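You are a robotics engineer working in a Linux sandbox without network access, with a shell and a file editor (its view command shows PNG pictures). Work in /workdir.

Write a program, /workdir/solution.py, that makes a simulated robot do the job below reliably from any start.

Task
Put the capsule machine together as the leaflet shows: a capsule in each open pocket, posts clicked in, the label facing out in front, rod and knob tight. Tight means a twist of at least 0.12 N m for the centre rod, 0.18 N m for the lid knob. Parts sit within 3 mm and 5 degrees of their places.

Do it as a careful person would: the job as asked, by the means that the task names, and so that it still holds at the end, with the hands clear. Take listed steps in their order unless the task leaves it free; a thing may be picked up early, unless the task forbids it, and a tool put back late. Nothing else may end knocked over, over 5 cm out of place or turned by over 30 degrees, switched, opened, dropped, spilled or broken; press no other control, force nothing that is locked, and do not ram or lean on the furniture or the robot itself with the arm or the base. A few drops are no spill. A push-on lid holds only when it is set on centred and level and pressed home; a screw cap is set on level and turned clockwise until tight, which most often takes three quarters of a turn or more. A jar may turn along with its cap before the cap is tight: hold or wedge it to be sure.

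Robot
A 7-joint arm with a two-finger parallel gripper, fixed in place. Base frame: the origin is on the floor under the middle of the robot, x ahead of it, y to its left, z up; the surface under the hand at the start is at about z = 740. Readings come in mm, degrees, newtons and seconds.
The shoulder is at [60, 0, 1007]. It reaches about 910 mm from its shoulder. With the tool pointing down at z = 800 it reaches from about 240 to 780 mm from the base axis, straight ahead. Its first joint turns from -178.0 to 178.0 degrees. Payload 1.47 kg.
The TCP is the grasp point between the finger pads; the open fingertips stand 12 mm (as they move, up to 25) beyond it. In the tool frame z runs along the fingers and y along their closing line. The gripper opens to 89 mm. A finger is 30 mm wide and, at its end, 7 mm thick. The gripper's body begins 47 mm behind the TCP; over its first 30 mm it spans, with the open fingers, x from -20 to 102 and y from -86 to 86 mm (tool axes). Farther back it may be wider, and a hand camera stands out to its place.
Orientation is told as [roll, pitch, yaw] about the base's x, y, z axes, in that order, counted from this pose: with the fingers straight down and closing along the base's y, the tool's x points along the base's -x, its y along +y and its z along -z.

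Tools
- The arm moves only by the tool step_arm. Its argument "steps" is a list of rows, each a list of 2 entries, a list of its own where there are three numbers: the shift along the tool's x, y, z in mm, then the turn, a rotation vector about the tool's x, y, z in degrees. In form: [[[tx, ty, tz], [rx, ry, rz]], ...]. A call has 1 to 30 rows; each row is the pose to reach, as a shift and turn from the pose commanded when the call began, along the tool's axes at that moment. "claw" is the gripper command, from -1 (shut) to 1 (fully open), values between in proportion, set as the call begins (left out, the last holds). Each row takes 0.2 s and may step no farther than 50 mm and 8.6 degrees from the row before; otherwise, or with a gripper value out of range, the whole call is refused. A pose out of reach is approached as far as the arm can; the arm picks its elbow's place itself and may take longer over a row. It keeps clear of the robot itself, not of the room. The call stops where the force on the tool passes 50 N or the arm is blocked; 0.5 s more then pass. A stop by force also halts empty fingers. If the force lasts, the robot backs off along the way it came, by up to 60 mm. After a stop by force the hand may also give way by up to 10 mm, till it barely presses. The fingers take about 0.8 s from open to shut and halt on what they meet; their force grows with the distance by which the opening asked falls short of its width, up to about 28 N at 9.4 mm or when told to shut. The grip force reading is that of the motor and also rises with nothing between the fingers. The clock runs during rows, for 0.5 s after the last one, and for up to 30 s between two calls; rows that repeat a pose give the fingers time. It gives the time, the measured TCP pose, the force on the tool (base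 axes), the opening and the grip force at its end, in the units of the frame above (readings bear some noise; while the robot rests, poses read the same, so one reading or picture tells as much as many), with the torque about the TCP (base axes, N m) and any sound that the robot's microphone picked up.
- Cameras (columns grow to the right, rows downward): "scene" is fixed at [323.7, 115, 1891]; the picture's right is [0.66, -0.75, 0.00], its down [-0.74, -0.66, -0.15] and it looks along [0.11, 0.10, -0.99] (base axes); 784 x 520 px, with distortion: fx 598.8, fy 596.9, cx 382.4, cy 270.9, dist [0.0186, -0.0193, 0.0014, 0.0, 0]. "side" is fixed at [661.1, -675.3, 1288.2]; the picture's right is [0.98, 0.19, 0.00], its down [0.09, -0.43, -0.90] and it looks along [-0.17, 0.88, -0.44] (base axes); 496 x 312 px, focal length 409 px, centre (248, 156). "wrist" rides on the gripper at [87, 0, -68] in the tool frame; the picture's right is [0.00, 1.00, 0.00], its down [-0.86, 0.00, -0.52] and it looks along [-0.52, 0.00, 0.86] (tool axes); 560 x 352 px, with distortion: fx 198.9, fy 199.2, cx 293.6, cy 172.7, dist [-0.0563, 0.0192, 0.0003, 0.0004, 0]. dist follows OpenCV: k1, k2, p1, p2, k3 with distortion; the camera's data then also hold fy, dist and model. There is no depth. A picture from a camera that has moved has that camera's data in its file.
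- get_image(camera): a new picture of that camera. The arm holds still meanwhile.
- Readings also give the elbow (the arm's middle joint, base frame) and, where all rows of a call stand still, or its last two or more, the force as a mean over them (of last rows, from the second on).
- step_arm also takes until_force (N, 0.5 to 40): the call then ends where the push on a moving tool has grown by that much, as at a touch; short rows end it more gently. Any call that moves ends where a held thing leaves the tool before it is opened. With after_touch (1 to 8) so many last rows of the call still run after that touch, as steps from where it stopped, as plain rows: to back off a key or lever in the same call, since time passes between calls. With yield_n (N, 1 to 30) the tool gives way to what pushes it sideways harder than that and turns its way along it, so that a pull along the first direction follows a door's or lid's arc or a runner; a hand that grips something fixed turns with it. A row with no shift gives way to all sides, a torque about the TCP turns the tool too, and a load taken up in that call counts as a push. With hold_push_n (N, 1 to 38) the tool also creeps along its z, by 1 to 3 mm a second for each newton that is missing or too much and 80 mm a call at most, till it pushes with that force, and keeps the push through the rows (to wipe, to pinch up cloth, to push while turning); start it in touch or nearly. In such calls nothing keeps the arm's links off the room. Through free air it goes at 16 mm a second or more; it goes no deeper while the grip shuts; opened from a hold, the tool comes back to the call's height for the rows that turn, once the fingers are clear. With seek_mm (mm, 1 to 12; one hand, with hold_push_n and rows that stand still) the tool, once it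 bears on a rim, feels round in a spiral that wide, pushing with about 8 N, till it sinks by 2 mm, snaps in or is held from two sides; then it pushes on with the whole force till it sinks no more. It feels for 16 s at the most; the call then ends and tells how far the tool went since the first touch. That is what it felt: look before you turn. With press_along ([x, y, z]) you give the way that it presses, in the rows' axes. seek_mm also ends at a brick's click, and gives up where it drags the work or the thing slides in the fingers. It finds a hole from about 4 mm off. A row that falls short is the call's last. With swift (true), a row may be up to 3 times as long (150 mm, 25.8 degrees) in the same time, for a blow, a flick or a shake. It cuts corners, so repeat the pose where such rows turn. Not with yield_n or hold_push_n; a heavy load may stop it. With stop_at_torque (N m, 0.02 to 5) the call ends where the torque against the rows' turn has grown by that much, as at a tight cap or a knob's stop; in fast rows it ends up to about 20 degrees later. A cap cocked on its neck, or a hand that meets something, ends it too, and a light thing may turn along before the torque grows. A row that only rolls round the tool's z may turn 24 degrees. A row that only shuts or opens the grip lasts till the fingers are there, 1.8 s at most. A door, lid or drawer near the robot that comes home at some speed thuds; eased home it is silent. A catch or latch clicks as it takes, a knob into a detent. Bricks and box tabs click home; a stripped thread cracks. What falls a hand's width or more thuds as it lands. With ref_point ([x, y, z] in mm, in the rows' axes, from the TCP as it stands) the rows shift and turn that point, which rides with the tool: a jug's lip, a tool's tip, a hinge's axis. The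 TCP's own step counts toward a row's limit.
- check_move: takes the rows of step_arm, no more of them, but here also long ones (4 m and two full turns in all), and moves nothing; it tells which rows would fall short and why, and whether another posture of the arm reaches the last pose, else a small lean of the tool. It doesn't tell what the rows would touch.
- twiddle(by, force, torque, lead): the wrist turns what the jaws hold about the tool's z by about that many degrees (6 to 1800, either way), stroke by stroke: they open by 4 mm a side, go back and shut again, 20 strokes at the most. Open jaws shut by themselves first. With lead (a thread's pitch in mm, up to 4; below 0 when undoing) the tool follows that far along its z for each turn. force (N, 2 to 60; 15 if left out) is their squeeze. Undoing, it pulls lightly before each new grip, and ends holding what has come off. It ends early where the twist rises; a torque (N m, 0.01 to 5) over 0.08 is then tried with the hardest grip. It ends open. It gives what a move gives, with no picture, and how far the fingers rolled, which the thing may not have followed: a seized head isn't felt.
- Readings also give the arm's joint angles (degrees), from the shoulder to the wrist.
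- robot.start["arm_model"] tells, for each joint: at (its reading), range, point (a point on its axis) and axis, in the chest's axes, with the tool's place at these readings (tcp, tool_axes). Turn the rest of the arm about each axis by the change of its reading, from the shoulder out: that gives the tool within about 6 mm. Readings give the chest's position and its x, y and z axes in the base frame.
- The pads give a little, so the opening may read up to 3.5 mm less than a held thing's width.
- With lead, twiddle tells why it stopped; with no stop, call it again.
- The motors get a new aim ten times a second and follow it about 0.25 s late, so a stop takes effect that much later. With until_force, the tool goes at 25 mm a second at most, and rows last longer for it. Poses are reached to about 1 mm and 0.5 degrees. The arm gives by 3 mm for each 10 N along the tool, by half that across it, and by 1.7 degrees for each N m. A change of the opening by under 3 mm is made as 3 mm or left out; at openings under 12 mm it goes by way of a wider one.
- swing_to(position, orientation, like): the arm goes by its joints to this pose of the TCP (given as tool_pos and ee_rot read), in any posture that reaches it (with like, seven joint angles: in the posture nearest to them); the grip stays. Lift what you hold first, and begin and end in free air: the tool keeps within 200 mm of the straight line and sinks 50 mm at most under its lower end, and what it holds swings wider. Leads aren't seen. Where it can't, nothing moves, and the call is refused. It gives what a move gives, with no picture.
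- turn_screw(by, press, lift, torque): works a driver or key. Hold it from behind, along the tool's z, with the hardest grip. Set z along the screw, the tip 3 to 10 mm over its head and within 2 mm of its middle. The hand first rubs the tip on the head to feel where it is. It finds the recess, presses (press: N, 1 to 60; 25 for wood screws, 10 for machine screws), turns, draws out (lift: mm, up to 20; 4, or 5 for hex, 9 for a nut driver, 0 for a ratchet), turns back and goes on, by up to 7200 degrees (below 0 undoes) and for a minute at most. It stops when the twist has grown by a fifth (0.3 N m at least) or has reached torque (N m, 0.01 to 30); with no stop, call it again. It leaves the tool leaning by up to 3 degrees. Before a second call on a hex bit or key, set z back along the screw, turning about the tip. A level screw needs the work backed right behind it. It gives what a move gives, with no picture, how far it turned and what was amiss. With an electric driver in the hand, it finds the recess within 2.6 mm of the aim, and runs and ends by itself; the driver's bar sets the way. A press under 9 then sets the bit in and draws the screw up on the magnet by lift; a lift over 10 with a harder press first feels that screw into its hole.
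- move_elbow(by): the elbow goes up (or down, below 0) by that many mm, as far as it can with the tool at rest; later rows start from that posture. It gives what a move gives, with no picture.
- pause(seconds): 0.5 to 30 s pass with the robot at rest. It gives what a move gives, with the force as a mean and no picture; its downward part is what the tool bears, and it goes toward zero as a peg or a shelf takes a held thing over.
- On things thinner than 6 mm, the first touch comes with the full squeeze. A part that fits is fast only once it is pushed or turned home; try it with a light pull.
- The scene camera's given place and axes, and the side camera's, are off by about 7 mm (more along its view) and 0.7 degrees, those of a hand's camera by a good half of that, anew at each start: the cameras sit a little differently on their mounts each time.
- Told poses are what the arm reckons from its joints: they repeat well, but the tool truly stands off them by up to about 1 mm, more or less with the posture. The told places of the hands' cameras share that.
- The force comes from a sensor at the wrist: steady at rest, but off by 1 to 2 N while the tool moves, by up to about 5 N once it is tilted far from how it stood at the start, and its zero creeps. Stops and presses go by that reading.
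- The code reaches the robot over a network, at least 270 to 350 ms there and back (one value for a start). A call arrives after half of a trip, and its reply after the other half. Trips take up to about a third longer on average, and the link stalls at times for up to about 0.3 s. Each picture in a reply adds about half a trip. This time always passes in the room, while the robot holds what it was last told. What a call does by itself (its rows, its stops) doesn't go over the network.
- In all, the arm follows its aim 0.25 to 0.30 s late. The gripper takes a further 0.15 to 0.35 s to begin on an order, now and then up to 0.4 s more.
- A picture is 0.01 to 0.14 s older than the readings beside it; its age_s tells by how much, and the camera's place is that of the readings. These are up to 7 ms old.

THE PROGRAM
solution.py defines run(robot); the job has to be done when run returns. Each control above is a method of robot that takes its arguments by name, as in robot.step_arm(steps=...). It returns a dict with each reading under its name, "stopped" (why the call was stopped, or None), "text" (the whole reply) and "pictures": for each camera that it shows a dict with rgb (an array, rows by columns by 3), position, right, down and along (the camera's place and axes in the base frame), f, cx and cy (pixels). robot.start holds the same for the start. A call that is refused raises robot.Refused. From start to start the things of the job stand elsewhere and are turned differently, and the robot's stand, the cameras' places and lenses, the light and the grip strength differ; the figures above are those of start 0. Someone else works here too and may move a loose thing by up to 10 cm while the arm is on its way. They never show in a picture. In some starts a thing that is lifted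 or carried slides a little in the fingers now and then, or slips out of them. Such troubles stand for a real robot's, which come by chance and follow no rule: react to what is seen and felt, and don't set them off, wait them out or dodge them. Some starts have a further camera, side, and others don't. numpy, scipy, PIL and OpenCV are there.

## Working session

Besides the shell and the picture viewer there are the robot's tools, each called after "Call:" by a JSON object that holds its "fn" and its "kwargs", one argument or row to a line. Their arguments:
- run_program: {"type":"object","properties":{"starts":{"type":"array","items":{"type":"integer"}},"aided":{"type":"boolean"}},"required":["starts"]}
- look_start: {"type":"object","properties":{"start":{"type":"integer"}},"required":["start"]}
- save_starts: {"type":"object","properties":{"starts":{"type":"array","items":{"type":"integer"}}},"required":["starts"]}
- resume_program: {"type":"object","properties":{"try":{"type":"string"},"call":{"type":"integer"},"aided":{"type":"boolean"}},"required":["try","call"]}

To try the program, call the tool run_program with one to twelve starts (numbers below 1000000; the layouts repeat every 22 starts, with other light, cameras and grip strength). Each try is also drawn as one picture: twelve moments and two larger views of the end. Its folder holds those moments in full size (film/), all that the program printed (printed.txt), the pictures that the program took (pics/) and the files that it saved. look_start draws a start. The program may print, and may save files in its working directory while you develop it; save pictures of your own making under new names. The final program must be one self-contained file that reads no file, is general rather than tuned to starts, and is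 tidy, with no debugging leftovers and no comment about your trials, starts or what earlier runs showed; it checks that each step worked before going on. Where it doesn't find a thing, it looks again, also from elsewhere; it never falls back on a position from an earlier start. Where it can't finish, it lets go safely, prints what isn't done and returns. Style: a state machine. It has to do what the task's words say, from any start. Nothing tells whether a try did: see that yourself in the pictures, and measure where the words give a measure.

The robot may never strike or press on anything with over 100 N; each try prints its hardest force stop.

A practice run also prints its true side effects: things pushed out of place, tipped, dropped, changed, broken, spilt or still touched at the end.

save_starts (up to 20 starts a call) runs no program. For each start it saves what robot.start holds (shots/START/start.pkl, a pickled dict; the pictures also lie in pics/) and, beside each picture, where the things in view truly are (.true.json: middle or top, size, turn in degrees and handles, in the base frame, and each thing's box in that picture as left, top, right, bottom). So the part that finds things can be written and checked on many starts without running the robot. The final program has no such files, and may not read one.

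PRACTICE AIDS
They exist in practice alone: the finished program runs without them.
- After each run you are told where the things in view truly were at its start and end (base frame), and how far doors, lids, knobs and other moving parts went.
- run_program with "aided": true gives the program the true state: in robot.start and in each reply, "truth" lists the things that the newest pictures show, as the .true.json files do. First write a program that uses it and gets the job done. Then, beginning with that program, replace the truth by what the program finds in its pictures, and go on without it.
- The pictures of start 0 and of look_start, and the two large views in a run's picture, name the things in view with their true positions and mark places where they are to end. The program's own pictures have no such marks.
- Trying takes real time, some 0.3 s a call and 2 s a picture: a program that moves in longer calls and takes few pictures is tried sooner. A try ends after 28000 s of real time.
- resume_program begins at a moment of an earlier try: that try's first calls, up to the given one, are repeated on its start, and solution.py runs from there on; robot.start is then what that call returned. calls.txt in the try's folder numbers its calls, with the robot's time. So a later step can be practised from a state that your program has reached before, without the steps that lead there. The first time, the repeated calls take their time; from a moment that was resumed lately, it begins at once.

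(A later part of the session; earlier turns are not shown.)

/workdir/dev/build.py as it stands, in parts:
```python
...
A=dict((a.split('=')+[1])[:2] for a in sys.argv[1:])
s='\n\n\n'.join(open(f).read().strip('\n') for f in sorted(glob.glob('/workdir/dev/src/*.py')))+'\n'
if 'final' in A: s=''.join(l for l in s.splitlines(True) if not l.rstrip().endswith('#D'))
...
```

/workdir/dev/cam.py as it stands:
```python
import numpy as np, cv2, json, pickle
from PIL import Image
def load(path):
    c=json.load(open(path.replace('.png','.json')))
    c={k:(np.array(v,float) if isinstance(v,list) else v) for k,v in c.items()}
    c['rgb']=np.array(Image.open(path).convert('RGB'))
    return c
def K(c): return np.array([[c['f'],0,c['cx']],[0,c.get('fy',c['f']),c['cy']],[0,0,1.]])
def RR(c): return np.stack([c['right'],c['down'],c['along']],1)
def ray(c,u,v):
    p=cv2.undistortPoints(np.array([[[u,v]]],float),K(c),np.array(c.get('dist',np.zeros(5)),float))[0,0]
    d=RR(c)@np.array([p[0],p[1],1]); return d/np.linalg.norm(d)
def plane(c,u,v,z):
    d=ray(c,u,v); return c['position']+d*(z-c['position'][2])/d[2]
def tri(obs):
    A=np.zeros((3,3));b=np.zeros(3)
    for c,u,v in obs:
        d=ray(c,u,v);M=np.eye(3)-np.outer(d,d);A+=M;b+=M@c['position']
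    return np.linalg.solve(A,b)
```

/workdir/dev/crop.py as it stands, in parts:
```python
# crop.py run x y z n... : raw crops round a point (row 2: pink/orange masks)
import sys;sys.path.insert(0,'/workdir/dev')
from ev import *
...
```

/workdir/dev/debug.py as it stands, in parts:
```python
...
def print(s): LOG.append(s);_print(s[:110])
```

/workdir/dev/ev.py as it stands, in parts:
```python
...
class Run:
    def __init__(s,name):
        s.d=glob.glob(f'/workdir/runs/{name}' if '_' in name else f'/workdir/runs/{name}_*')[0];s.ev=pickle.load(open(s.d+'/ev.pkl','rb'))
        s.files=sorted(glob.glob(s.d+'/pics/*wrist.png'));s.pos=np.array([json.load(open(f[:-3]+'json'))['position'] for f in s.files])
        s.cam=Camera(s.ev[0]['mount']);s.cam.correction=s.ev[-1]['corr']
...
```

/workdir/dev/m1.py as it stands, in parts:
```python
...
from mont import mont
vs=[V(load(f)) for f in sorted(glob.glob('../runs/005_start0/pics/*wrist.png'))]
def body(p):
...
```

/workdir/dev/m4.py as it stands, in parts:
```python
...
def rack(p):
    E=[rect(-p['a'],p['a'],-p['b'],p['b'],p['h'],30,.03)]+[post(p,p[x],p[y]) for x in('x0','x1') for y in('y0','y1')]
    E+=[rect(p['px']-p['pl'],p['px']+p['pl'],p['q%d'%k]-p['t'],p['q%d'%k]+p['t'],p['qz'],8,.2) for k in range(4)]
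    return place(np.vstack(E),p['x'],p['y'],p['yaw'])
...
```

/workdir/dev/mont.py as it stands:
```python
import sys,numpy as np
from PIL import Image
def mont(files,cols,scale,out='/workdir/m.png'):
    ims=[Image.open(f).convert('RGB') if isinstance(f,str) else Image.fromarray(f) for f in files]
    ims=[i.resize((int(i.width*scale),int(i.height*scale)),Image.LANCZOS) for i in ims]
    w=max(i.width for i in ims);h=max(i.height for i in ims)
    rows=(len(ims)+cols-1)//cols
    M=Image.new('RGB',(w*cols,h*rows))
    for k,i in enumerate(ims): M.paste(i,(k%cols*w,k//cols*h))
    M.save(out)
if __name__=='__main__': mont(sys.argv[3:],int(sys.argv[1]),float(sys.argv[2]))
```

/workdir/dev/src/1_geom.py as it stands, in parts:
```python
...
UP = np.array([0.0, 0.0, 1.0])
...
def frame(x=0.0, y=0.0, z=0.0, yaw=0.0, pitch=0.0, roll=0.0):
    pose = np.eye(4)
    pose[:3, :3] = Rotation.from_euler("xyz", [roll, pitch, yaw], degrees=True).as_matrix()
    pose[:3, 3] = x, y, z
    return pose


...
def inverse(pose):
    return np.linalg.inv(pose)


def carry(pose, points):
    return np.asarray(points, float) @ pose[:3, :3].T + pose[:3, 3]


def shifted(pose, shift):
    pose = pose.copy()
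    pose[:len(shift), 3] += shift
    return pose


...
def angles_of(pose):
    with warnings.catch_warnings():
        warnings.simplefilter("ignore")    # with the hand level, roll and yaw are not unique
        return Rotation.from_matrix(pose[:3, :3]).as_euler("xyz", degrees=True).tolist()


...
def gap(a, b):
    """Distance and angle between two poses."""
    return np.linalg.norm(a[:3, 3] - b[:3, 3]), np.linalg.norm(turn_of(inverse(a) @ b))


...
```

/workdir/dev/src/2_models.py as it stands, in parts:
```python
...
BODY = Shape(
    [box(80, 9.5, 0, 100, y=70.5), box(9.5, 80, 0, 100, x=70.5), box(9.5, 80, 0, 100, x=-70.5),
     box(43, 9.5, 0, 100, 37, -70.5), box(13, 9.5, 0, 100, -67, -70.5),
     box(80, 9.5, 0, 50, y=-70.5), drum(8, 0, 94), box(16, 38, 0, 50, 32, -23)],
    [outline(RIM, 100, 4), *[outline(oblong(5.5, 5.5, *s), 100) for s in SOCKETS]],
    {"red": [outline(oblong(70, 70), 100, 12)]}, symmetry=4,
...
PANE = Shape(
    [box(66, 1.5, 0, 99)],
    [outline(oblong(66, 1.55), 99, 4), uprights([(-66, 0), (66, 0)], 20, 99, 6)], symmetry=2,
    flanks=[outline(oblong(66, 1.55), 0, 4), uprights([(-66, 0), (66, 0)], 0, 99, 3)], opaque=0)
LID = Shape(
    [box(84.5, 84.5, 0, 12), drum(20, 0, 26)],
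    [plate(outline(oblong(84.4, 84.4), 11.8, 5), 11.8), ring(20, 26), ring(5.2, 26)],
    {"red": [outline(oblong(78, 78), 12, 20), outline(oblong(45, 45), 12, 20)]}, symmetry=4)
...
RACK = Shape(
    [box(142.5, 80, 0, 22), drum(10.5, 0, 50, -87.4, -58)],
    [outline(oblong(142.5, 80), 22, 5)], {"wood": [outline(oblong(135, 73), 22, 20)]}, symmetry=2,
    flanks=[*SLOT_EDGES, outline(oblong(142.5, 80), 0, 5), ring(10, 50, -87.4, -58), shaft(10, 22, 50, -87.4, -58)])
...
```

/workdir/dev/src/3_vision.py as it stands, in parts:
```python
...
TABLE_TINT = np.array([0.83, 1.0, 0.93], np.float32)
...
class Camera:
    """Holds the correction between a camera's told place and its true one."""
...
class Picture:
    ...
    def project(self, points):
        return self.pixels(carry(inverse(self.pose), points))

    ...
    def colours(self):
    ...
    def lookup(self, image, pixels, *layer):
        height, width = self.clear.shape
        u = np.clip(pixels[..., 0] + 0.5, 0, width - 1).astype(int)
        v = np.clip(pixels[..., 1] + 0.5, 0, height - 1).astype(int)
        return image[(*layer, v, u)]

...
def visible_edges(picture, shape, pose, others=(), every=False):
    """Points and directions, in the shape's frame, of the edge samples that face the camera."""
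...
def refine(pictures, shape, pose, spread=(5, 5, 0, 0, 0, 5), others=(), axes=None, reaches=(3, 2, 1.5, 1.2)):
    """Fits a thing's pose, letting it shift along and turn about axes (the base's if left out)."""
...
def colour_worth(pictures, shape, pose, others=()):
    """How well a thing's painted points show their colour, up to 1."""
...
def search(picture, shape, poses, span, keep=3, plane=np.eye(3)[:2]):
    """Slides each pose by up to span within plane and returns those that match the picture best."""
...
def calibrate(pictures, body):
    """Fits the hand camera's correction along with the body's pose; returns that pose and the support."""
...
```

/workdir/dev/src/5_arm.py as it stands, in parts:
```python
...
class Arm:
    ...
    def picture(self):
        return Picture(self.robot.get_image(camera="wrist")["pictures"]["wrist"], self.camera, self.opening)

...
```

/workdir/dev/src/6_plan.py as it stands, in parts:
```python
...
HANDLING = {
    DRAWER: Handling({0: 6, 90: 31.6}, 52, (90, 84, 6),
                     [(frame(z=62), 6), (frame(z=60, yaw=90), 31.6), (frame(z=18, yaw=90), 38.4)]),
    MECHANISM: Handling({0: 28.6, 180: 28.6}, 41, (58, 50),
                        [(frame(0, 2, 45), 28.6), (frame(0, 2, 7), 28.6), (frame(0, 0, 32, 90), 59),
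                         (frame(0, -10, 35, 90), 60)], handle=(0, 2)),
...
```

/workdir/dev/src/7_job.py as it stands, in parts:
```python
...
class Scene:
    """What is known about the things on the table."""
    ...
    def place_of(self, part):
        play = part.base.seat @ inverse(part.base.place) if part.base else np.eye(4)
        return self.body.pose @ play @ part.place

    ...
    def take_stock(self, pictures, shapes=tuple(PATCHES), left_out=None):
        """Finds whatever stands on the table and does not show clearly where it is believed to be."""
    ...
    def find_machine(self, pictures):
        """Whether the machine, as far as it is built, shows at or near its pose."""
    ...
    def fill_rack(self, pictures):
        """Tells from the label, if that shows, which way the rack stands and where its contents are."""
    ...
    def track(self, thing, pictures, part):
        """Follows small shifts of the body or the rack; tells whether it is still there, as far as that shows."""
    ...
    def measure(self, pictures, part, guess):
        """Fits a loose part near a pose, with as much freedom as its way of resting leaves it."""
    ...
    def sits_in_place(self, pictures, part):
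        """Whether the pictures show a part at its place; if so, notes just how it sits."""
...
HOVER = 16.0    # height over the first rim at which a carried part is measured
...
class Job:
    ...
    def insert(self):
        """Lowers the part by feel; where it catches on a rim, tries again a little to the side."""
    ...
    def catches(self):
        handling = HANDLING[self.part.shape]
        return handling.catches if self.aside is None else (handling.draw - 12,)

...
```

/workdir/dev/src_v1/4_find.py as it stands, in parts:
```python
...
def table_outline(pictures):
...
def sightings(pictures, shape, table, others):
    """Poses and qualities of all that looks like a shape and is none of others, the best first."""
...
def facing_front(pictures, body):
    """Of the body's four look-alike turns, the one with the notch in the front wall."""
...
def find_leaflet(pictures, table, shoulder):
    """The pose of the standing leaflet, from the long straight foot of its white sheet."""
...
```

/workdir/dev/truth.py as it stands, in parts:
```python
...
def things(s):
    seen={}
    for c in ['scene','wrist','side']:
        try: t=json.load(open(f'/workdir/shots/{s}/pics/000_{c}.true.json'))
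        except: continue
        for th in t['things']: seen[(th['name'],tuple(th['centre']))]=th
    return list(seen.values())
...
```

```bash
cd /workdir && cat > dev/fin.py <<'E'
# offline access to runs of the final build (pictures only)
import glob,sys,json,time,pickle
sys.path.insert(0,'/workdir/dev')
exec('\n'.join(''.join(l for l in open(f) if not l.rstrip().endswith('#D')) for f in sorted(glob.glob('/workdir/dev/src/*.py'))))
from cam import load
from mont import mont
np.set_printoptions(precision=2,suppress=True,linewidth=200)
def show(p):
    return '['+' '.join(f'{v:.1f}' for v in p[:3,3])+' / '+' '.join(f'{v:.1f}' for v in angles_of(p))+']'
def overlay(p,fits,k=2):
    im=cv2.resize(np.clip(p.rgb*125,0,255).astype(np.uint8),None,fx=k,fy=k,interpolation=cv2.INTER_CUBIC)
    for (sh,pose),c in zip(fits,itertools.cycle([(0,255,0),(0,255,255),(255,0,255)])):
        pts=visible_edges(p,sh,pose)[0];px=p.project(carry(pose,pts));px=px[p.lookup(p.clear,px)>0]
        for u,v in (px+.5)*k-.5: im[int(round(v)),int(round(u))]=c
    return im
class Fin:
    def __init__(s,name,mount=None):
        s.d=(glob.glob(f'/workdir/keep/{name}')+glob.glob(f'/workdir/runs/{name}'))[0]
        s.files=sorted(glob.glob(s.d+'/pics/*wrist.png'),key=lambda f:int(f.split('/')[-1].split('_')[0]))
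        s.calls=[0]+[int(l.split()[0]) for l in open(s.d+'/calls.txt') if 'get_image' in l]
        ev=pickle.load(open('/workdir/runs/036_start162/ev.pkl','rb'))
        s.cam=Camera(ev[0]['mount'])
    def pic(s,call,o=88.8):
        p=Picture(load(s.files[s.calls.index(call)]),s.cam,o);p.n=call;return p
    def survey(s,n=7):
        ps=[s.pic(c) for c in s.calls[1:n+1]];sc=Scene()
        sc.table=table_outline(ps[:3])
        found=[fit for p in ps[:3] for fit in sightings([p],BODY,sc.table,[])]
        body,sup=calibrate(ps[:3],max(found,key=lambda f:f[1])[0]);sc.body.pose=body
        sc.leaflet.pose=find_leaflet(ps[:3],sc.table,np.array([60,0,1007.]))
        sc.take_stock(ps[:3],[RACK]);sc.fill_rack(ps)
        body,sup=calibrate(ps,body);sc.body.pose=facing_front(ps,body);sc.table=table_outline(ps[:3]);sc.take_stock(ps)
        print('body',show(sc.body.pose),sup);s.ps=ps
        return sc
E
cat > dev/f1.py <<'E'
from fin import *
r=Fin('037_start184');print(len(r.files),len(r.calls),r.calls[-60:])
sc=r.survey()
for p in sc.parts[:-2]: p.seated=p.done=True
lid=sc.parts[-2];lid.pose=None
pic=r.pic(608)
place=sc.place_of(lid);print(show(place))
others=sc.things(lid)
for st in [place,*search(pic,LID,[place],3)]:
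    pose,q=refine([pic],LID,st,(2,2,0,0,0,3),others);print(show(pose),q,gap(pose,place),colour_worth([pic],LID,pose,others))
print(sc.sits_in_place([pic],lid))
mont([overlay(pic,[(LID,place),(LID,pose)]),overlay(r.pic(612),[(LID,place)])],1,1)
E
cd dev && python3 f1.py
```

```text
143 143 [508, 510, 521, 528, 537, 539, 550, 557, 566, 575, 584, 608, 610, 612, 614, 616, 618, 620, 622, 624, 626, 628, 630, 632, 634, 636, 638, 640, 642, 644, 646, 648, 650, 652, 654, 656, 658, 660, 662, 664, 666, 668, 670, 672, 674, 676, 678, 680, 682, 684, 686, 688, 690, 692, 694, 696, 698, 700, 702, 704]
body [553.7 285.0 740.0 / 0.0 0.0 -132.2] 0.8526687251874724
[553.7 285.0 933.0 / 0.0 0.0 -132.2]
[554.7 285.5 933.0 / 0.0 0.0 -132.3] 0.9593023255813954 (np.float64(1.1259420338702033), np.float64(0.10750274597427423)) 1.0
[554.7 285.5 933.0 / 0.0 0.0 -132.3] 0.9593023255813954 (np.float64(1.1259420338702033), np.float64(0.10750274597427423)) 1.0
True
```

View /workdir/m.png

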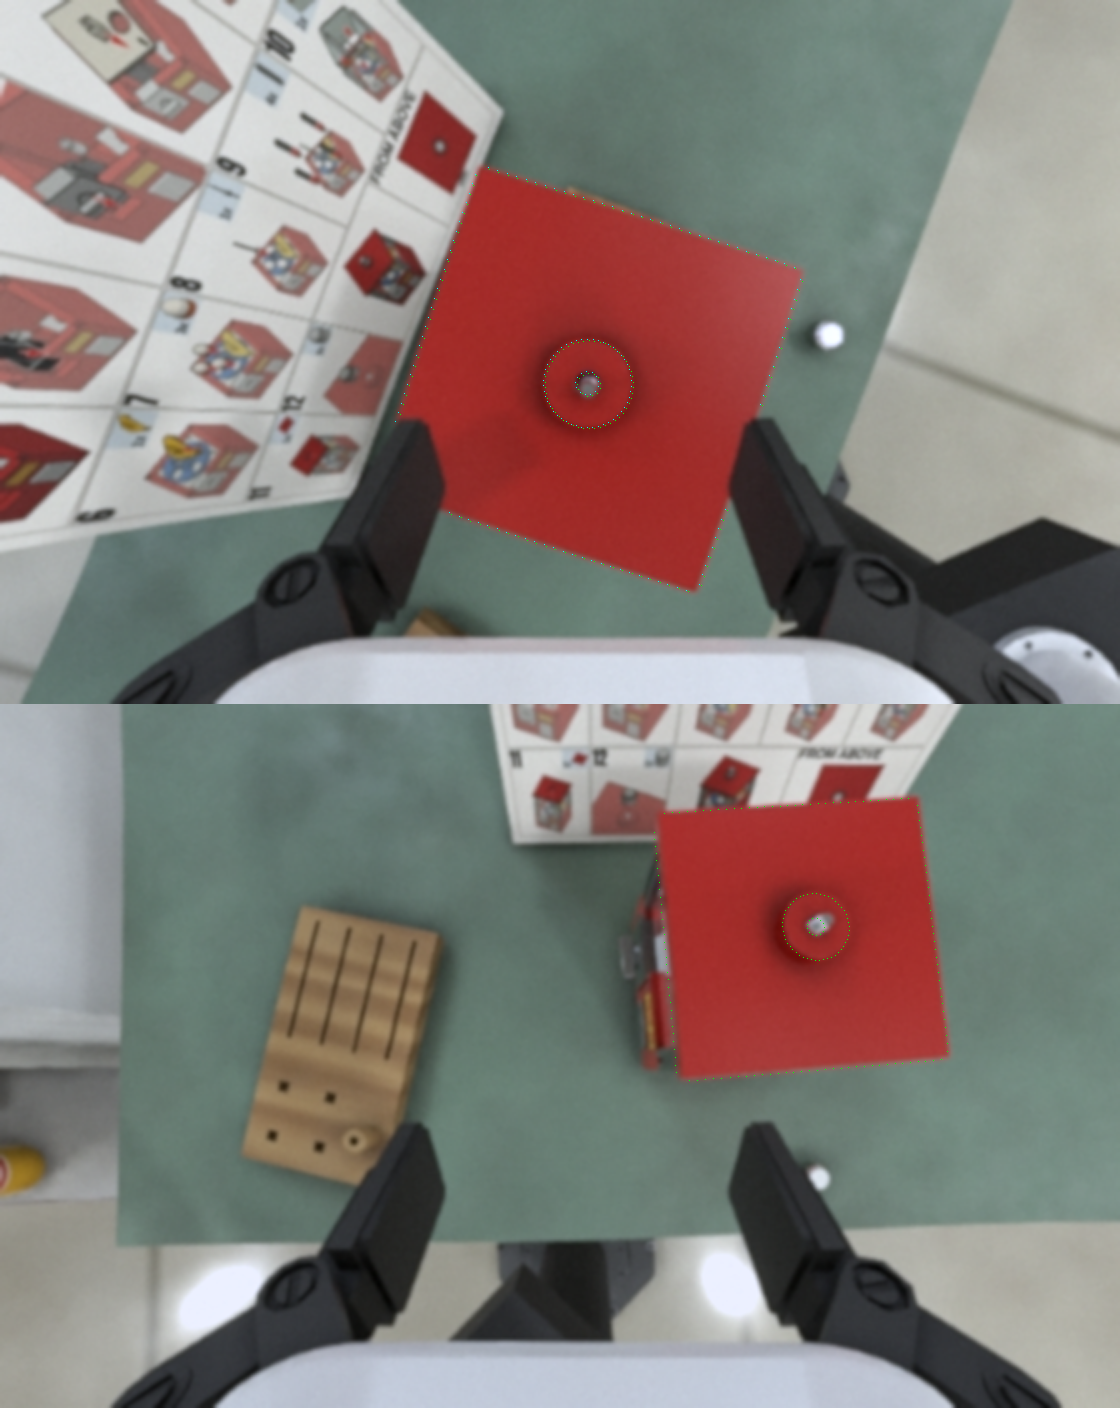

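```bash
cd /workdir/dev && cat > f2.py <<'E'
from fin import *
r=Fin('037_start184')
sc=r.survey();b0=sc.body.pose.copy()
cs=[c for c in r.calls if 340<c<=608]
ims=[]
for c in cs:
    p=r.pic(c);d=(p.tool-b0)[:3,3]
    im=overlay(p,[(BODY,b0)],1);cv2.putText(im,str(c),(5,30),0,1,(255,255,0),2);ims.append(im)
print(cs)
mont(ims,7,0.4)
E
python3 f2.py
```

```text
body [553.7 285.0 740.0 / 0.0 0.0 -132.2] 0.8526687251874724
[342, 355, 357, 368, 370, 372, 374, 376, 378, 380, 382, 391, 397, 414, 416, 425, 431, 446, 448, 460, 467, 475, 477, 479, 481, 492, 499, 508, 510, 521, 528, 537, 539, 550, 557, 566, 575, 584, 608]
```

View /workdir/m.png

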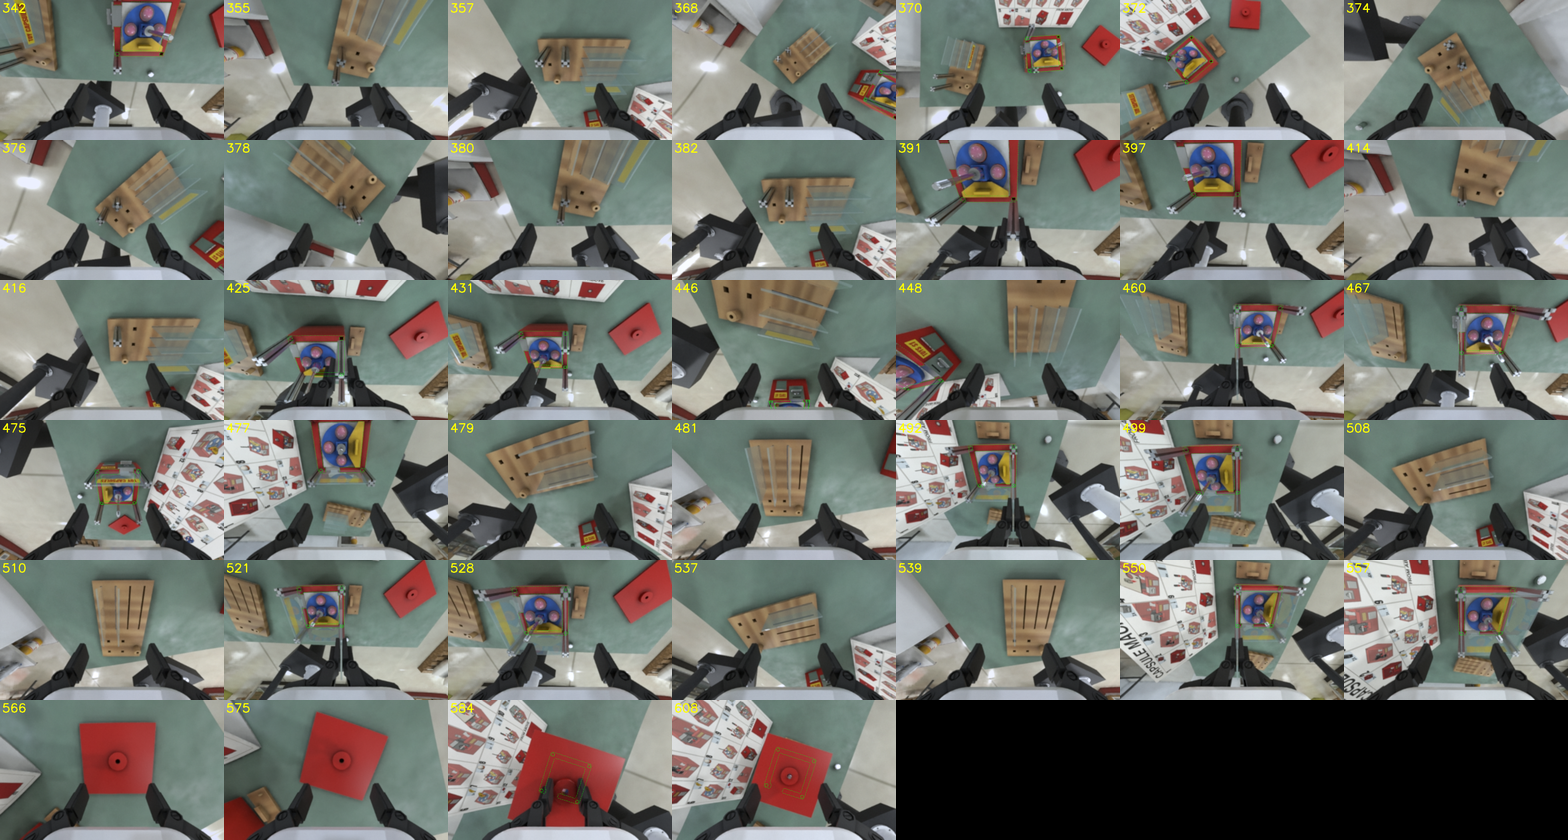

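```bash
cd /workdir/dev && cat > f2.py <<'E'
from fin import *
r=Fin('037_start184')
sc=r.survey();b0=sc.body.pose.copy()
P={p.name:p for p in sc.parts}
for p in sc.parts[:11]: p.seated=p.done=True
seq=[('post 3',391,397,17),('post 4',425,431,17),('front pane',460,467,2),('plain pane 1',492,499,2),('plain pane 2',521,528,2),('plain pane 3',550,557,2),('lid',584,608,37)]
for name,a,b,o in seq:
    part=P[name];part.pose=shifted(sc.place_of(part),(HANDLING[part.shape].catches[0]+HOVER)*UP)
    print(name,a,sc.track(sc.body,[r.pic(a,o)],part),show(sc.body.pose))
    part.pose=sc.place_of(part)
    print(name,b,sc.track(sc.body,[r.pic(b)],part),show(sc.body.pose),sc.sits_in_place([r.pic(b)],part),show(part.pose))
    part.seated=part.done=True
lid=P['lid'];lid.seated=False
wide=[r.pic(c) for c in (610,612,614)]
print(sc.find_machine(wide),show(sc.body.pose))
mont([overlay(r.pic(557),[(BODY,b0),(BODY,sc.body.pose)],3),overlay(r.pic(584,37),[],2)],1,1)
E
python3 f2.py; sed -n 575,608p ../runs/037_start184/calls.txt | tr '\n' ';'
```

```text
body [553.7 285.0 740.0 / 0.0 0.0 -132.2] 0.8526687251874724
post 3 391 True [554.1 285.6 740.0 / 0.0 0.0 -132.2]
post 3 397 True [553.0 284.2 740.0 / 0.0 0.0 -132.4] True [557.9 184.5 828.0 / 0.0 0.0 -132.1]
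post 4 425 True [554.3 284.0 740.0 / 0.0 0.0 -131.8]
post 4 431 True [554.0 284.5 740.0 / 0.0 0.0 -132.4] True [654.5 290.0 828.0 / 0.0 0.0 -132.3]
front pane 460 True [554.0 285.6 740.0 / 0.0 0.0 -132.2]
front pane 467 True [553.6 285.2 740.0 / 0.0 0.0 -132.0] True [500.2 332.6 840.0 / 0.0 0.0 -132.5]
plain pane 1 492 True [553.7 285.1 740.0 / 0.0 0.0 -132.2]
plain pane 1 499 True [553.4 285.2 740.0 / 0.0 0.0 -132.2] True [506.2 233.5 840.0 / 0.0 0.0 -42.3]
plain pane 2 521 True [554.2 284.6 740.0 / 0.0 0.0 -132.2]
plain pane 2 528 True [554.1 285.1 740.0 / 0.0 0.0 -132.3] True [606.5 238.0 840.0 / 0.0 0.0 48.3]
plain pane 3 550 True [555.3 282.9 740.0 / 0.0 0.0 -132.4]
plain pane 3 557 True [556.7 282.4 740.0 / 0.0 0.0 -132.0] True [603.4 335.7 840.0 / 0.0 0.0 137.9]
lid 584 True [556.7 282.4 740.0 / 0.0 0.0 -132.0]
lid 608 True [556.7 282.4 740.0 / 0.0 0.0 -132.0] False [556.7 282.4 933.0 / 0.0 0.0 -132.0]
False [556.7 282.4 740.0 / 0.0 0.0 -132.0]
575 1283.8 s get_image;576 1285.7 s step_arm;577 1287.0 s step_arm;578 1289.4 s step_arm;579 1291.4 s step_arm;580 1292.9 s step_arm;581 1295.9 s step_arm;582 1300.5 s step_arm;583 1301.8 s step_arm;584 1302.2 s get_image;585 1304.0 s step_arm;586 1307.0 s step_arm;587 1308.6 s step_arm;588 1309.9 s step_arm;589 1311.4 s step_arm;590 1313.0 s step_arm;591 1314.3 s step_arm;592 1315.8 s step_arm;593 1317.4 s step_arm;594 1318.7 s step_arm;595 1320.2 s step_arm;596 1321.8 s step_arm;597 1323.1 s step_arm;598 1325.6 s step_arm;599 1326.8 s step_arm;600 1328.4 s step_arm;601 1330.3 s step_arm;602 1331.5 s step_arm;603 1333.0 s step_arm;604 1336.8 s step_arm;605 1338.4 s step_arm;606 1340.2 s step_arm;607 1342.1 s step_arm;608 1342.4 s get_image;
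```

```bash
cd /workdir/dev && ls -d ../runs/036_start162/pics ../runs/034_start150/pics 2>&1; cat > f3.py <<'E'
from fin import *
r=Fin('037_start174')
sc=r.survey()
for p in sc.everything: print(p.name,None if p.pose is None else show(p.pose))
print(r.calls[:40])
ims=[]
def cm(p):
    im=np.clip(p.rgb*125,0,255).astype(np.uint8).copy()
    im[p.colours['pale']>0]=(255,0,255);return im
for c in (r.calls[2],r.calls[11],r.calls[12]):
    p=r.pic(c);ims+=[overlay(p,[],1),cm(p)]
mont(ims,2,1.2)
E
python3 f3.py
```

```text
ls: cannot access '../runs/036_start162/pics': No such file or directory
ls: cannot access '../runs/034_start150/pics': No such file or directory
body [552.0 -193.5 740.0 / 0.0 0.0 -93.6] 0.8807588075880759
machine body [552.0 -193.5 740.0 / 0.0 0.0 -93.6]
leaflet [705.3 -110.4 740.0 / 0.0 0.0 -87.9]
rack [498.8 179.9 740.0 / 0.0 0.0 0.5]
brush stand [553.3 -368.6 740.0 / 0.0 0.0 -0.1]
coin drawer [429.7 -402.7 740.0 / 0.0 0.0 -179.0]
coin mechanism [315.4 -290.0 740.0 / 0.0 0.0 128.7]
deck plate [579.8 -2.9 740.0 / 0.0 0.0 -103.9]
capsule wheel [370.9 -59.9 740.0 / 0.0 0.0 75.2]
brush plate [533.0 -322.1 739.8 / -0.1 -7.7 82.5]
capsule 1 [329.1 -530.7 740.0 / 0.0 0.0 -0.0]
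capsule 2 [509.1 -496.9 740.0 / 0.0 0.0 0.0]
capsule 3 [315.0 -592.4 740.0 / 0.0 0.0 -0.0]
centre rod [411.9 121.2 748.0 / 0.0 0.0 0.5]
post 1 [386.2 174.0 750.0 / 0.0 0.0 0.5]
post 2 [441.2 174.4 750.0 / 0.0 0.0 0.5]
post 3 [440.7 229.4 750.0 / 0.0 0.0 0.5]
post 4 [385.7 229.0 750.0 / 0.0 0.0 0.5]
front pane [561.8 123.4 748.0 / 0.0 0.0 0.5]
plain pane 1 [561.5 161.4 748.0 / 0.0 0.0 0.5]
plain pane 2 [561.2 199.4 748.0 / 0.0 0.0 0.5]
plain pane 3 [560.9 237.4 748.0 / 0.0 0.0 0.5]
lid [703.2 -538.3 740.0 / 0.0 0.0 45.2]
lid knob [321.2 -358.0 740.0 / 0.0 0.0 -0.0]
[0, 5, 7, 9, 11, 13, 15, 17, 19, 28, 35, 37, 39, 41, 43, 46, 48, 50, 52, 54, 56, 58, 61, 63, 65, 67, 69, 71, 73, 76, 78, 80, 82, 84, 86, 88, 91, 93, 95, 97]
```

View /workdir/m.png

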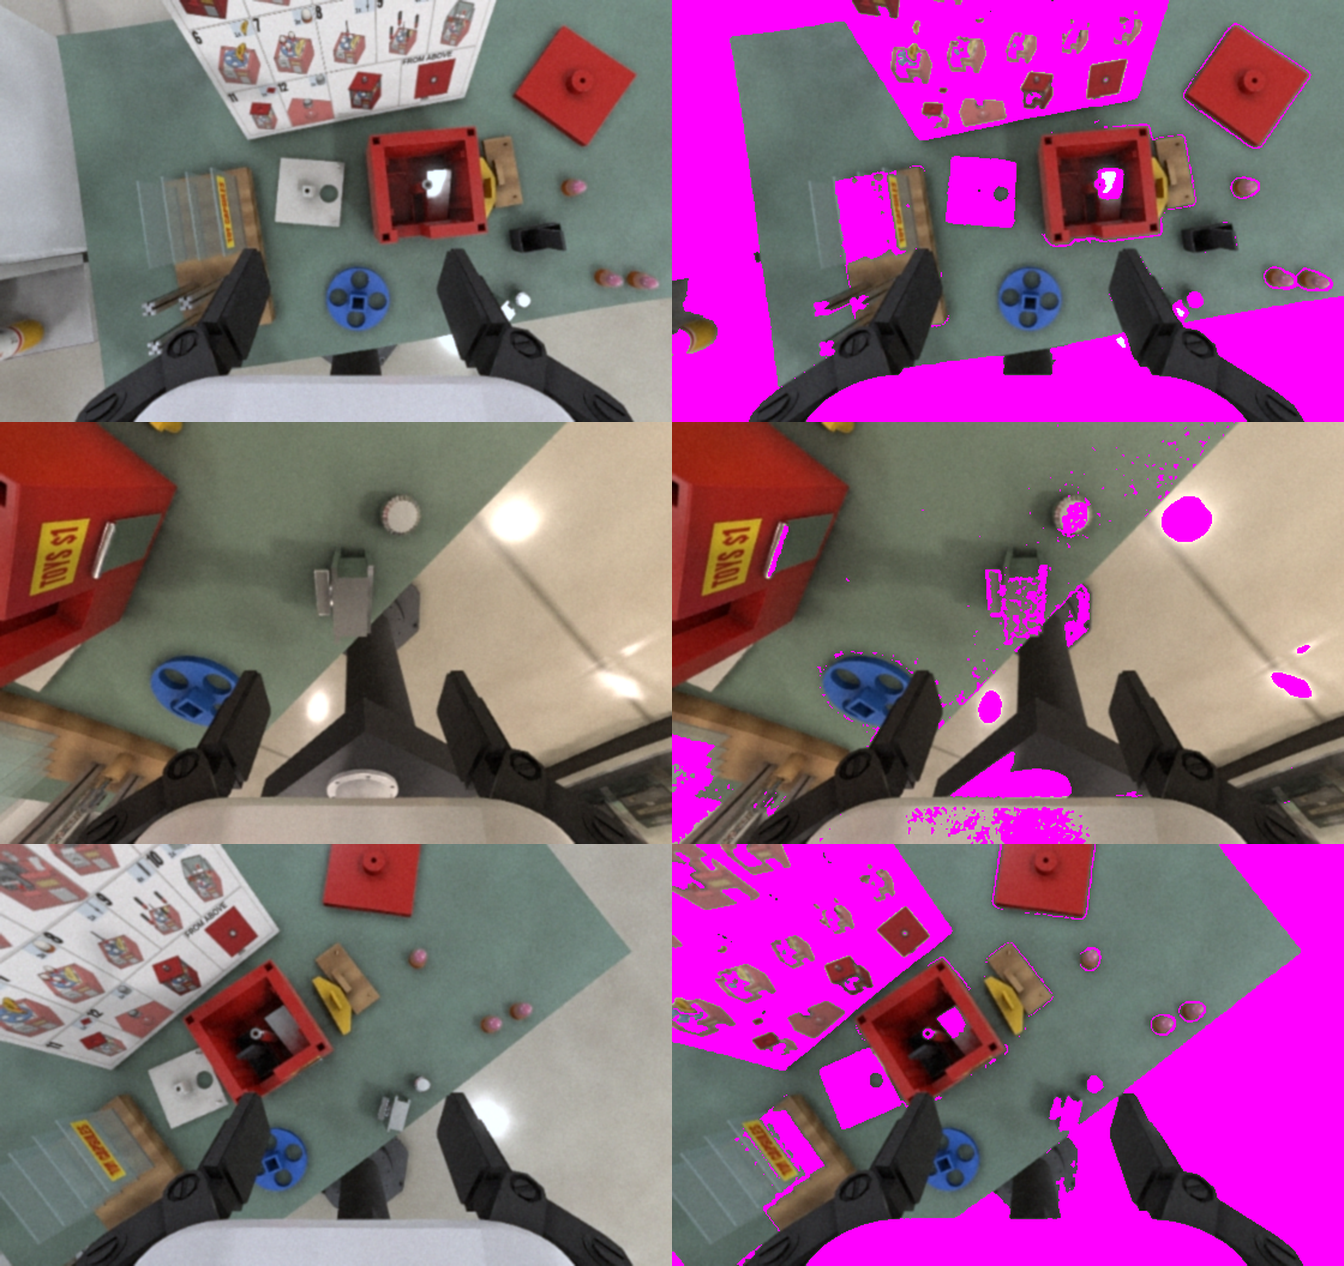

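```bash
cd /workdir/dev && cat > f4.py <<'E'
from fin import *
def old(rgb):
    green = (rgb[..., 1] > 1.08 * rgb[..., 0] + 2) & (rgb[..., 1] > 0.97 * rgb[..., 2])
    return (np.median(rgb[green], axis=0) if green.mean() > 0.02 else 120 * TABLE_TINT),green.mean()
r=Fin('037_start174')
for c in r.calls[:24]:
    rgb=cv2.GaussianBlur(np.asarray(load(r.files[r.calls.index(c)])['rgb'],np.float32),(0,0),0.6)
    t,m=old(rgb);h=np.median(rgb[-20:-4,200:380],axis=(0,1));print(c,t,t/t[1],round(m,3),'hand',h,h/h[1])
for s in range(174,186):
    r=Fin(f'037_start{s}');T=[];H=[];M=[]
    for f in r.files[1::3]:
        rgb=cv2.GaussianBlur(np.asarray(load(f)['rgb'],np.float32),(0,0),0.6)
        t,m=old(rgb);h=np.median(rgb[-20:-4,200:380],axis=(0,1));T.append([t[0]/t[1],t[2]/t[1],t[1]]);H.append([h[0]/h[1],h[2]/h[1]]);M.append(m)
    T=np.array(T);H=np.array(H)
    print(s,'table min',T.min(0),'med',np.median(T,0),'max',T.max(0),'hand',H.min(0),np.median(H,0),H.max(0),'share',round(min(M),3))
E
python3 f4.py
```

```text
0 [120.95 133.62 111.71] [0.91 1.   0.84] 0.071 hand [233.28 216.28 201.95] [1.08 1.   0.93]
5 [113.03 124.83 104.25] [0.91 1.   0.84] 0.03 hand [213.97 198.79 187.9 ] [1.08 1.   0.95]
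7 [108.31 119.8  100.06] [0.9  1.   0.84] 0.039 hand [208.11 193.58 184.96] [1.08 1.   0.96]
9 [ 99.94 110.65  92.56] [0.9  1.   0.84] 0.025 hand [203.14 188.59 180.86] [1.08 1.   0.96]
11 [ 99.6 120.  111.6] [0.83 1.   0.93] 0.009 hand [186.94 173.34 163.09] [1.08 1.   0.94]
13 [115.1  127.36 106.16] [0.9  1.   0.83] 0.032 hand [178.77 163.09 152.7 ] [1.1  1.   0.94]
15 [ 99.6 120.  111.6] [0.83 1.   0.93] 0.008 hand [199.27 182.43 171.3 ] [1.09 1.   0.94]
17 [116.   128.12 106.75] [0.91 1.   0.83] 0.025 hand [226.96 210.06 196.07] [1.08 1.   0.93]
19 [ 99.6 120.  111.6] [0.83 1.   0.93] 0.006 hand [172.34 157.51 148.46] [1.09 1.   0.94]
28 [ 99.6 120.  111.6] [0.83 1.   0.93] 0.008 hand [199.42 184.24 171.68] [1.08 1.   0.93]
35 [ 99.6 120.  111.6] [0.83 1.   0.93] 0.01 hand [194.07 178.21 166.38] [1.09 1.   0.93]
37 [ 99.6 120.  111.6] [0.83 1.   0.93] 0.014 hand [176.96 164.29 153.  ] [1.08 1.   0.93]
39 [105.82 117.06  97.49] [0.9  1.   0.83] 0.032 hand [198.52 183.94 174.45] [1.08 1.   0.95]
41 [102.34 113.25  94.54] [0.9  1.   0.83] 0.035 hand [201.34 187.13 178.91] [1.08 1.   0.96]
43 [103.94 115.02  96.32] [0.9  1.   0.84] 0.028 hand [205.05 191.62 183.9 ] [1.07 1.   0.96]
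46 [104.5  115.53  96.11] [0.9  1.   0.83] 0.034 hand [176.03 161.87 154.36] [1.09 1.   0.95]
48 [106.24 117.62  97.5 ] [0.9  1.   0.83] 0.022 hand [192.94 177.07 165.98] [1.09 1.   0.94]
50 [109.97 121.56 101.21] [0.9  1.   0.83] 0.042 hand [202.29 187.28 174.08] [1.08 1.   0.93]
52 [ 99.6 120.  111.6] [0.83 1.   0.93] 0.014 hand [174.89 162.95 152.  ] [1.07 1.   0.93]
54 [109.59 121.24 101.02] [0.9  1.   0.83] 0.036 hand [209.95 194.65 183.86] [1.08 1.   0.94]
56 [101.82 112.69  94.11] [0.9  1.   0.84] 0.042 hand [192.91 179.69 171.52] [1.07 1.   0.95]
58 [113.59 125.41 105.27] [0.91 1.   0.84] 0.023 hand [233.93 218.6  210.28] [1.07 1.   0.96]
61 [117.7  129.9  108.37] [0.91 1.   0.83] 0.022 hand [202.55 187.52 178.78] [1.08 1.   0.95]
63 [108.78 120.22  99.99] [0.9  1.   0.83] 0.037 hand [190.65 175.9  166.23] [1.08 1.   0.95]
174 table min [ 0.83  0.83 94.41] med [  0.9    0.84 120.  ] max [  0.91   0.93 139.99] hand [1.06 0.93] [1.08 0.95] [1.12 0.96] share 0.006
175 table min [  0.82   0.88 103.83] med [  0.82   0.89 124.96] max [  0.84   0.9  150.97] hand [0.93 0.91] [0.99 0.94] [1.1  0.98] share 0.164
176 table min [ 0.83  0.91 94.77] med [  0.83   0.92 108.16] max [  0.84   0.93 114.98] hand [0.85 0.75] [0.97 0.98] [1.99 1.03] share 0.193
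177 table min [  0.73   0.73 105.42] med [  0.81   0.9  137.74] max [  0.82   0.9  159.1 ] hand [0.93 0.92] [0.96 0.97] [1.02 1.01] share 0.038
178 table min [  0.82   0.92 116.34] med [  0.83   0.93 124.33] max [  0.85   0.95 144.11] hand [0.96 1.01] [0.97 1.02] [1.01 1.05] share 0.187
179 table min [ 0.83  0.88 91.15] med [  0.84   0.9  107.81] max [  0.85   0.91 126.17] hand [0.96 0.93] [0.98 0.97] [1.14 1.01] share 0.163
180 table min [ 0.85  0.86 83.51] med [ 0.85  0.87 94.17] max [  0.86   0.88 112.07] hand [0.91 0.87] [1.03 0.92] [1.92 0.96] share 0.205
181 table min [ 0.84  0.79 95.09] med [  0.85   0.79 105.1 ] max [  0.87   0.8  118.04] hand [0.98 0.87] [1.   0.89] [1.04 0.9 ] share 0.191
182 table min [ 0.83  0.87 93.28] med [  0.84   0.88 108.83] max [  0.85   0.89 120.3 ] hand [0.83 0.86] [0.99 0.94] [3.22 1.02] share 0.23
183 table min [  0.81   0.85 106.5 ] med [  0.82   0.86 119.72] max [  0.84   0.87 133.45] hand [0.94 0.89] [0.99 0.92] [1.12 0.98] share 0.193
184 table min [  0.84   0.83 112.61] med [  0.85   0.84 131.59] max [  0.88   0.85 142.53] hand [0.97 0.9 ] [0.99 0.96] [1.01 0.98] share 0.169
185 table min [  0.86   0.84 120.14] med [  0.87   0.85 133.89] max [  0.88   0.85 152.33] hand [0.94 0.84] [1.02 0.9 ] [1.18 0.95] share 0.203
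```

```bash
cd /workdir/dev && ls ../shots | wc -l; cat > f5.py <<'E'
from fin import *
r=Fin('037_start177')
sc=r.survey();print(show(sc.rack.pose))
cs=[c for c in r.calls if 420<c<=560]
ims=[]
for c in cs:
    p=r.pic(c)
    im=overlay(p,[],1);cv2.putText(im,str(c),(5,30),0,1,(255,255,0),2);ims.append(im)
print(r.calls[-150:])
mont(ims[:42],7,0.4)
E
python3 f5.py
```

```text
40
body [514.1 299.9 740.0 / 0.0 0.0 -139.1] 0.8785495849716033
[222.7 565.8 740.0 / 0.0 0.0 50.8]
[313, 315, 317, 319, 333, 335, 344, 350, 365, 367, 376, 382, 397, 399, 408, 414, 429, 431, 442, 449, 457, 459, 461, 463, 476, 478, 480, 482, 484, 486, 488, 490, 498, 500, 502, 505, 507, 509, 511, 513, 521, 523, 525, 527, 529, 531, 533, 535, 543, 545, 547, 549, 551, 553, 555, 557, 565, 567, 569, 572, 574, 576, 578, 580, 588, 590, 592, 594, 596, 598, 600, 602, 610, 612, 614, 616, 618, 620, 622, 624, 632, 634, 636, 639, 641, 643, 645, 647, 649, 651, 653, 655, 657, 659, 661, 663, 665, 673, 675, 677, 679, 681, 683, 685, 687, 689, 692, 694, 696, 698, 700, 702, 704, 706, 708, 710, 712, 714, 716, 718, 720, 722, 724, 726, 728, 730, 738, 740, 742, 745, 747, 749, 751, 753, 761, 763, 765, 767, 769, 771, 773, 775, 783, 785, 787, 789, 791, 793, 795, 797]
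```

View /workdir/m.png

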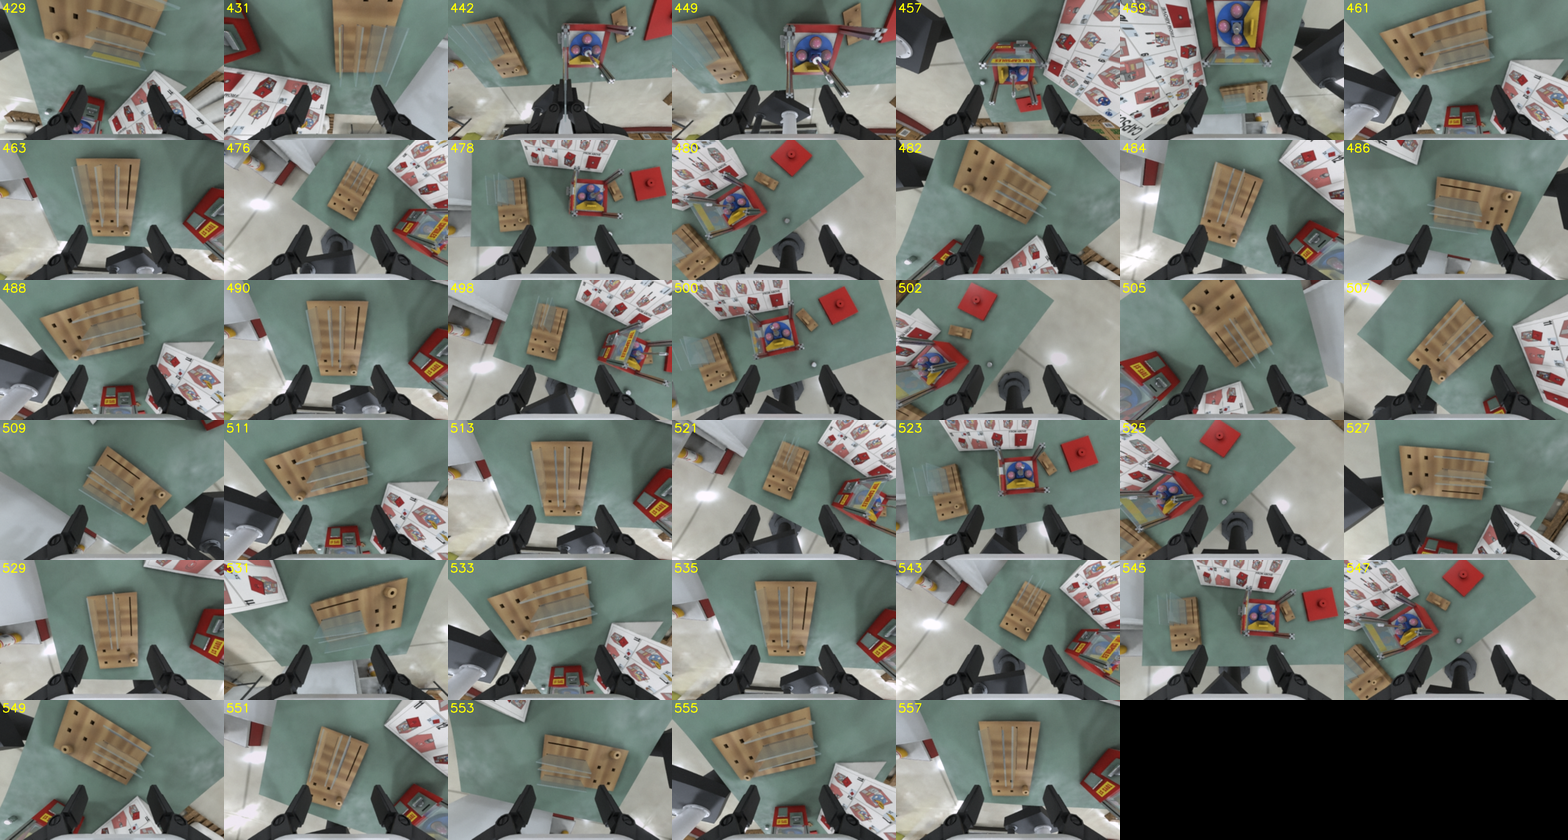

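```bash
cd /workdir/dev && cat > f6.py <<'E'
from fin import *
r=Fin('037_start177')
sc=r.survey()
P={p.name:p for p in sc.parts}
for p in sc.parts[:14]: p.seated=p.done=True
part=P['plain pane 1'];print(show(part.pose));slot=part.pose.copy()
ps=[r.pic(c) for c in (490,488,482,484,486)]
pose,q=sc.measure(ps[:2],part,part.pose);print('measure',show(inverse(slot)@pose),q);m=pose
res=[]
for x in (-66,66):
  for pitch in np.arange(0,14,2):
    for lean in (-6,-3,0,3,6):
      st=slot@frame(x)@frame(pitch=np.sign(x)*pitch,roll=lean)@frame(-x)
      p,q=refine(ps,PANE,st,(3,1,3,2,2,1),sc.things(part),st)
      res.append((q,show(inverse(slot)@p),p))
res.sort(key=lambda e:-e[0])
for e in res[:5]: print(e[:2],carry(e[2],PANE.middle))
mont([overlay(p,[(PANE,m),(PANE,res[0][2])],3)[100:700,300:1200] for p in (ps[1],ps[4])],1,1)
E
python3 f6.py
```

```text
body [514.1 299.9 740.0 / 0.0 0.0 -139.1] 0.8785495849716033
[276.9 602.3 748.0 / 0.0 0.0 50.8]
measure [-3.0 7.2 6.8 / -2.4 5.8 -0.4] 0.765625
(np.float64(0.7895833333333333), '[-3.2 2.6 7.2 / -5.1 6.0 -0.4]') [272.78 608.19 804.23]
(np.float64(0.7895833333333333), '[-3.2 2.6 7.2 / -5.1 6.0 -0.4]') [272.78 608.19 804.23]
(np.float64(0.7854166666666667), '[-3.0 2.1 7.2 / -5.3 6.0 -0.4]') [273.11 608.23 804.2 ]
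(np.float64(0.7833333333333333), '[-3.1 2.4 7.2 / -5.2 6.0 -0.4]') [272.99 608.26 804.2 ]
(np.float64(0.7520833333333333), '[-3.1 1.4 7.3 / -5.8 6.1 -0.4]') [273.37 607.97 804.26]
```

View /workdir/m.png

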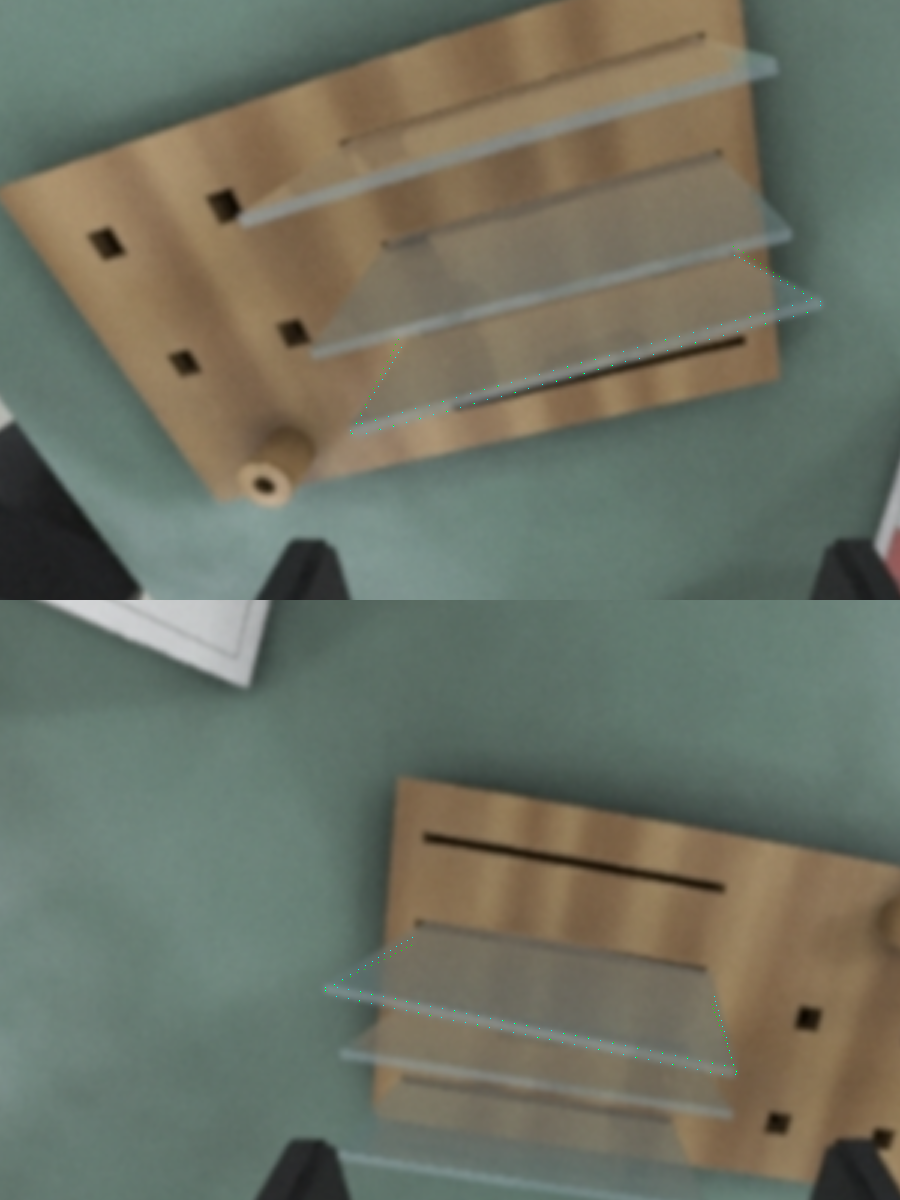

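Call:
{"fn": "save_starts", "kwargs": {
  "starts": [174,177,184]
}}

```text
shots/174: start.pkl, pics/000_scene.true.json, pics/000_wrist.true.json, pics/000_side.true.json
shots/177: start.pkl, pics/000_scene.true.json, pics/000_wrist.true.json, pics/000_side.true.json
shots/184: start.pkl, pics/000_scene.true.json, pics/000_wrist.true.json, pics/000_side.true.json
```

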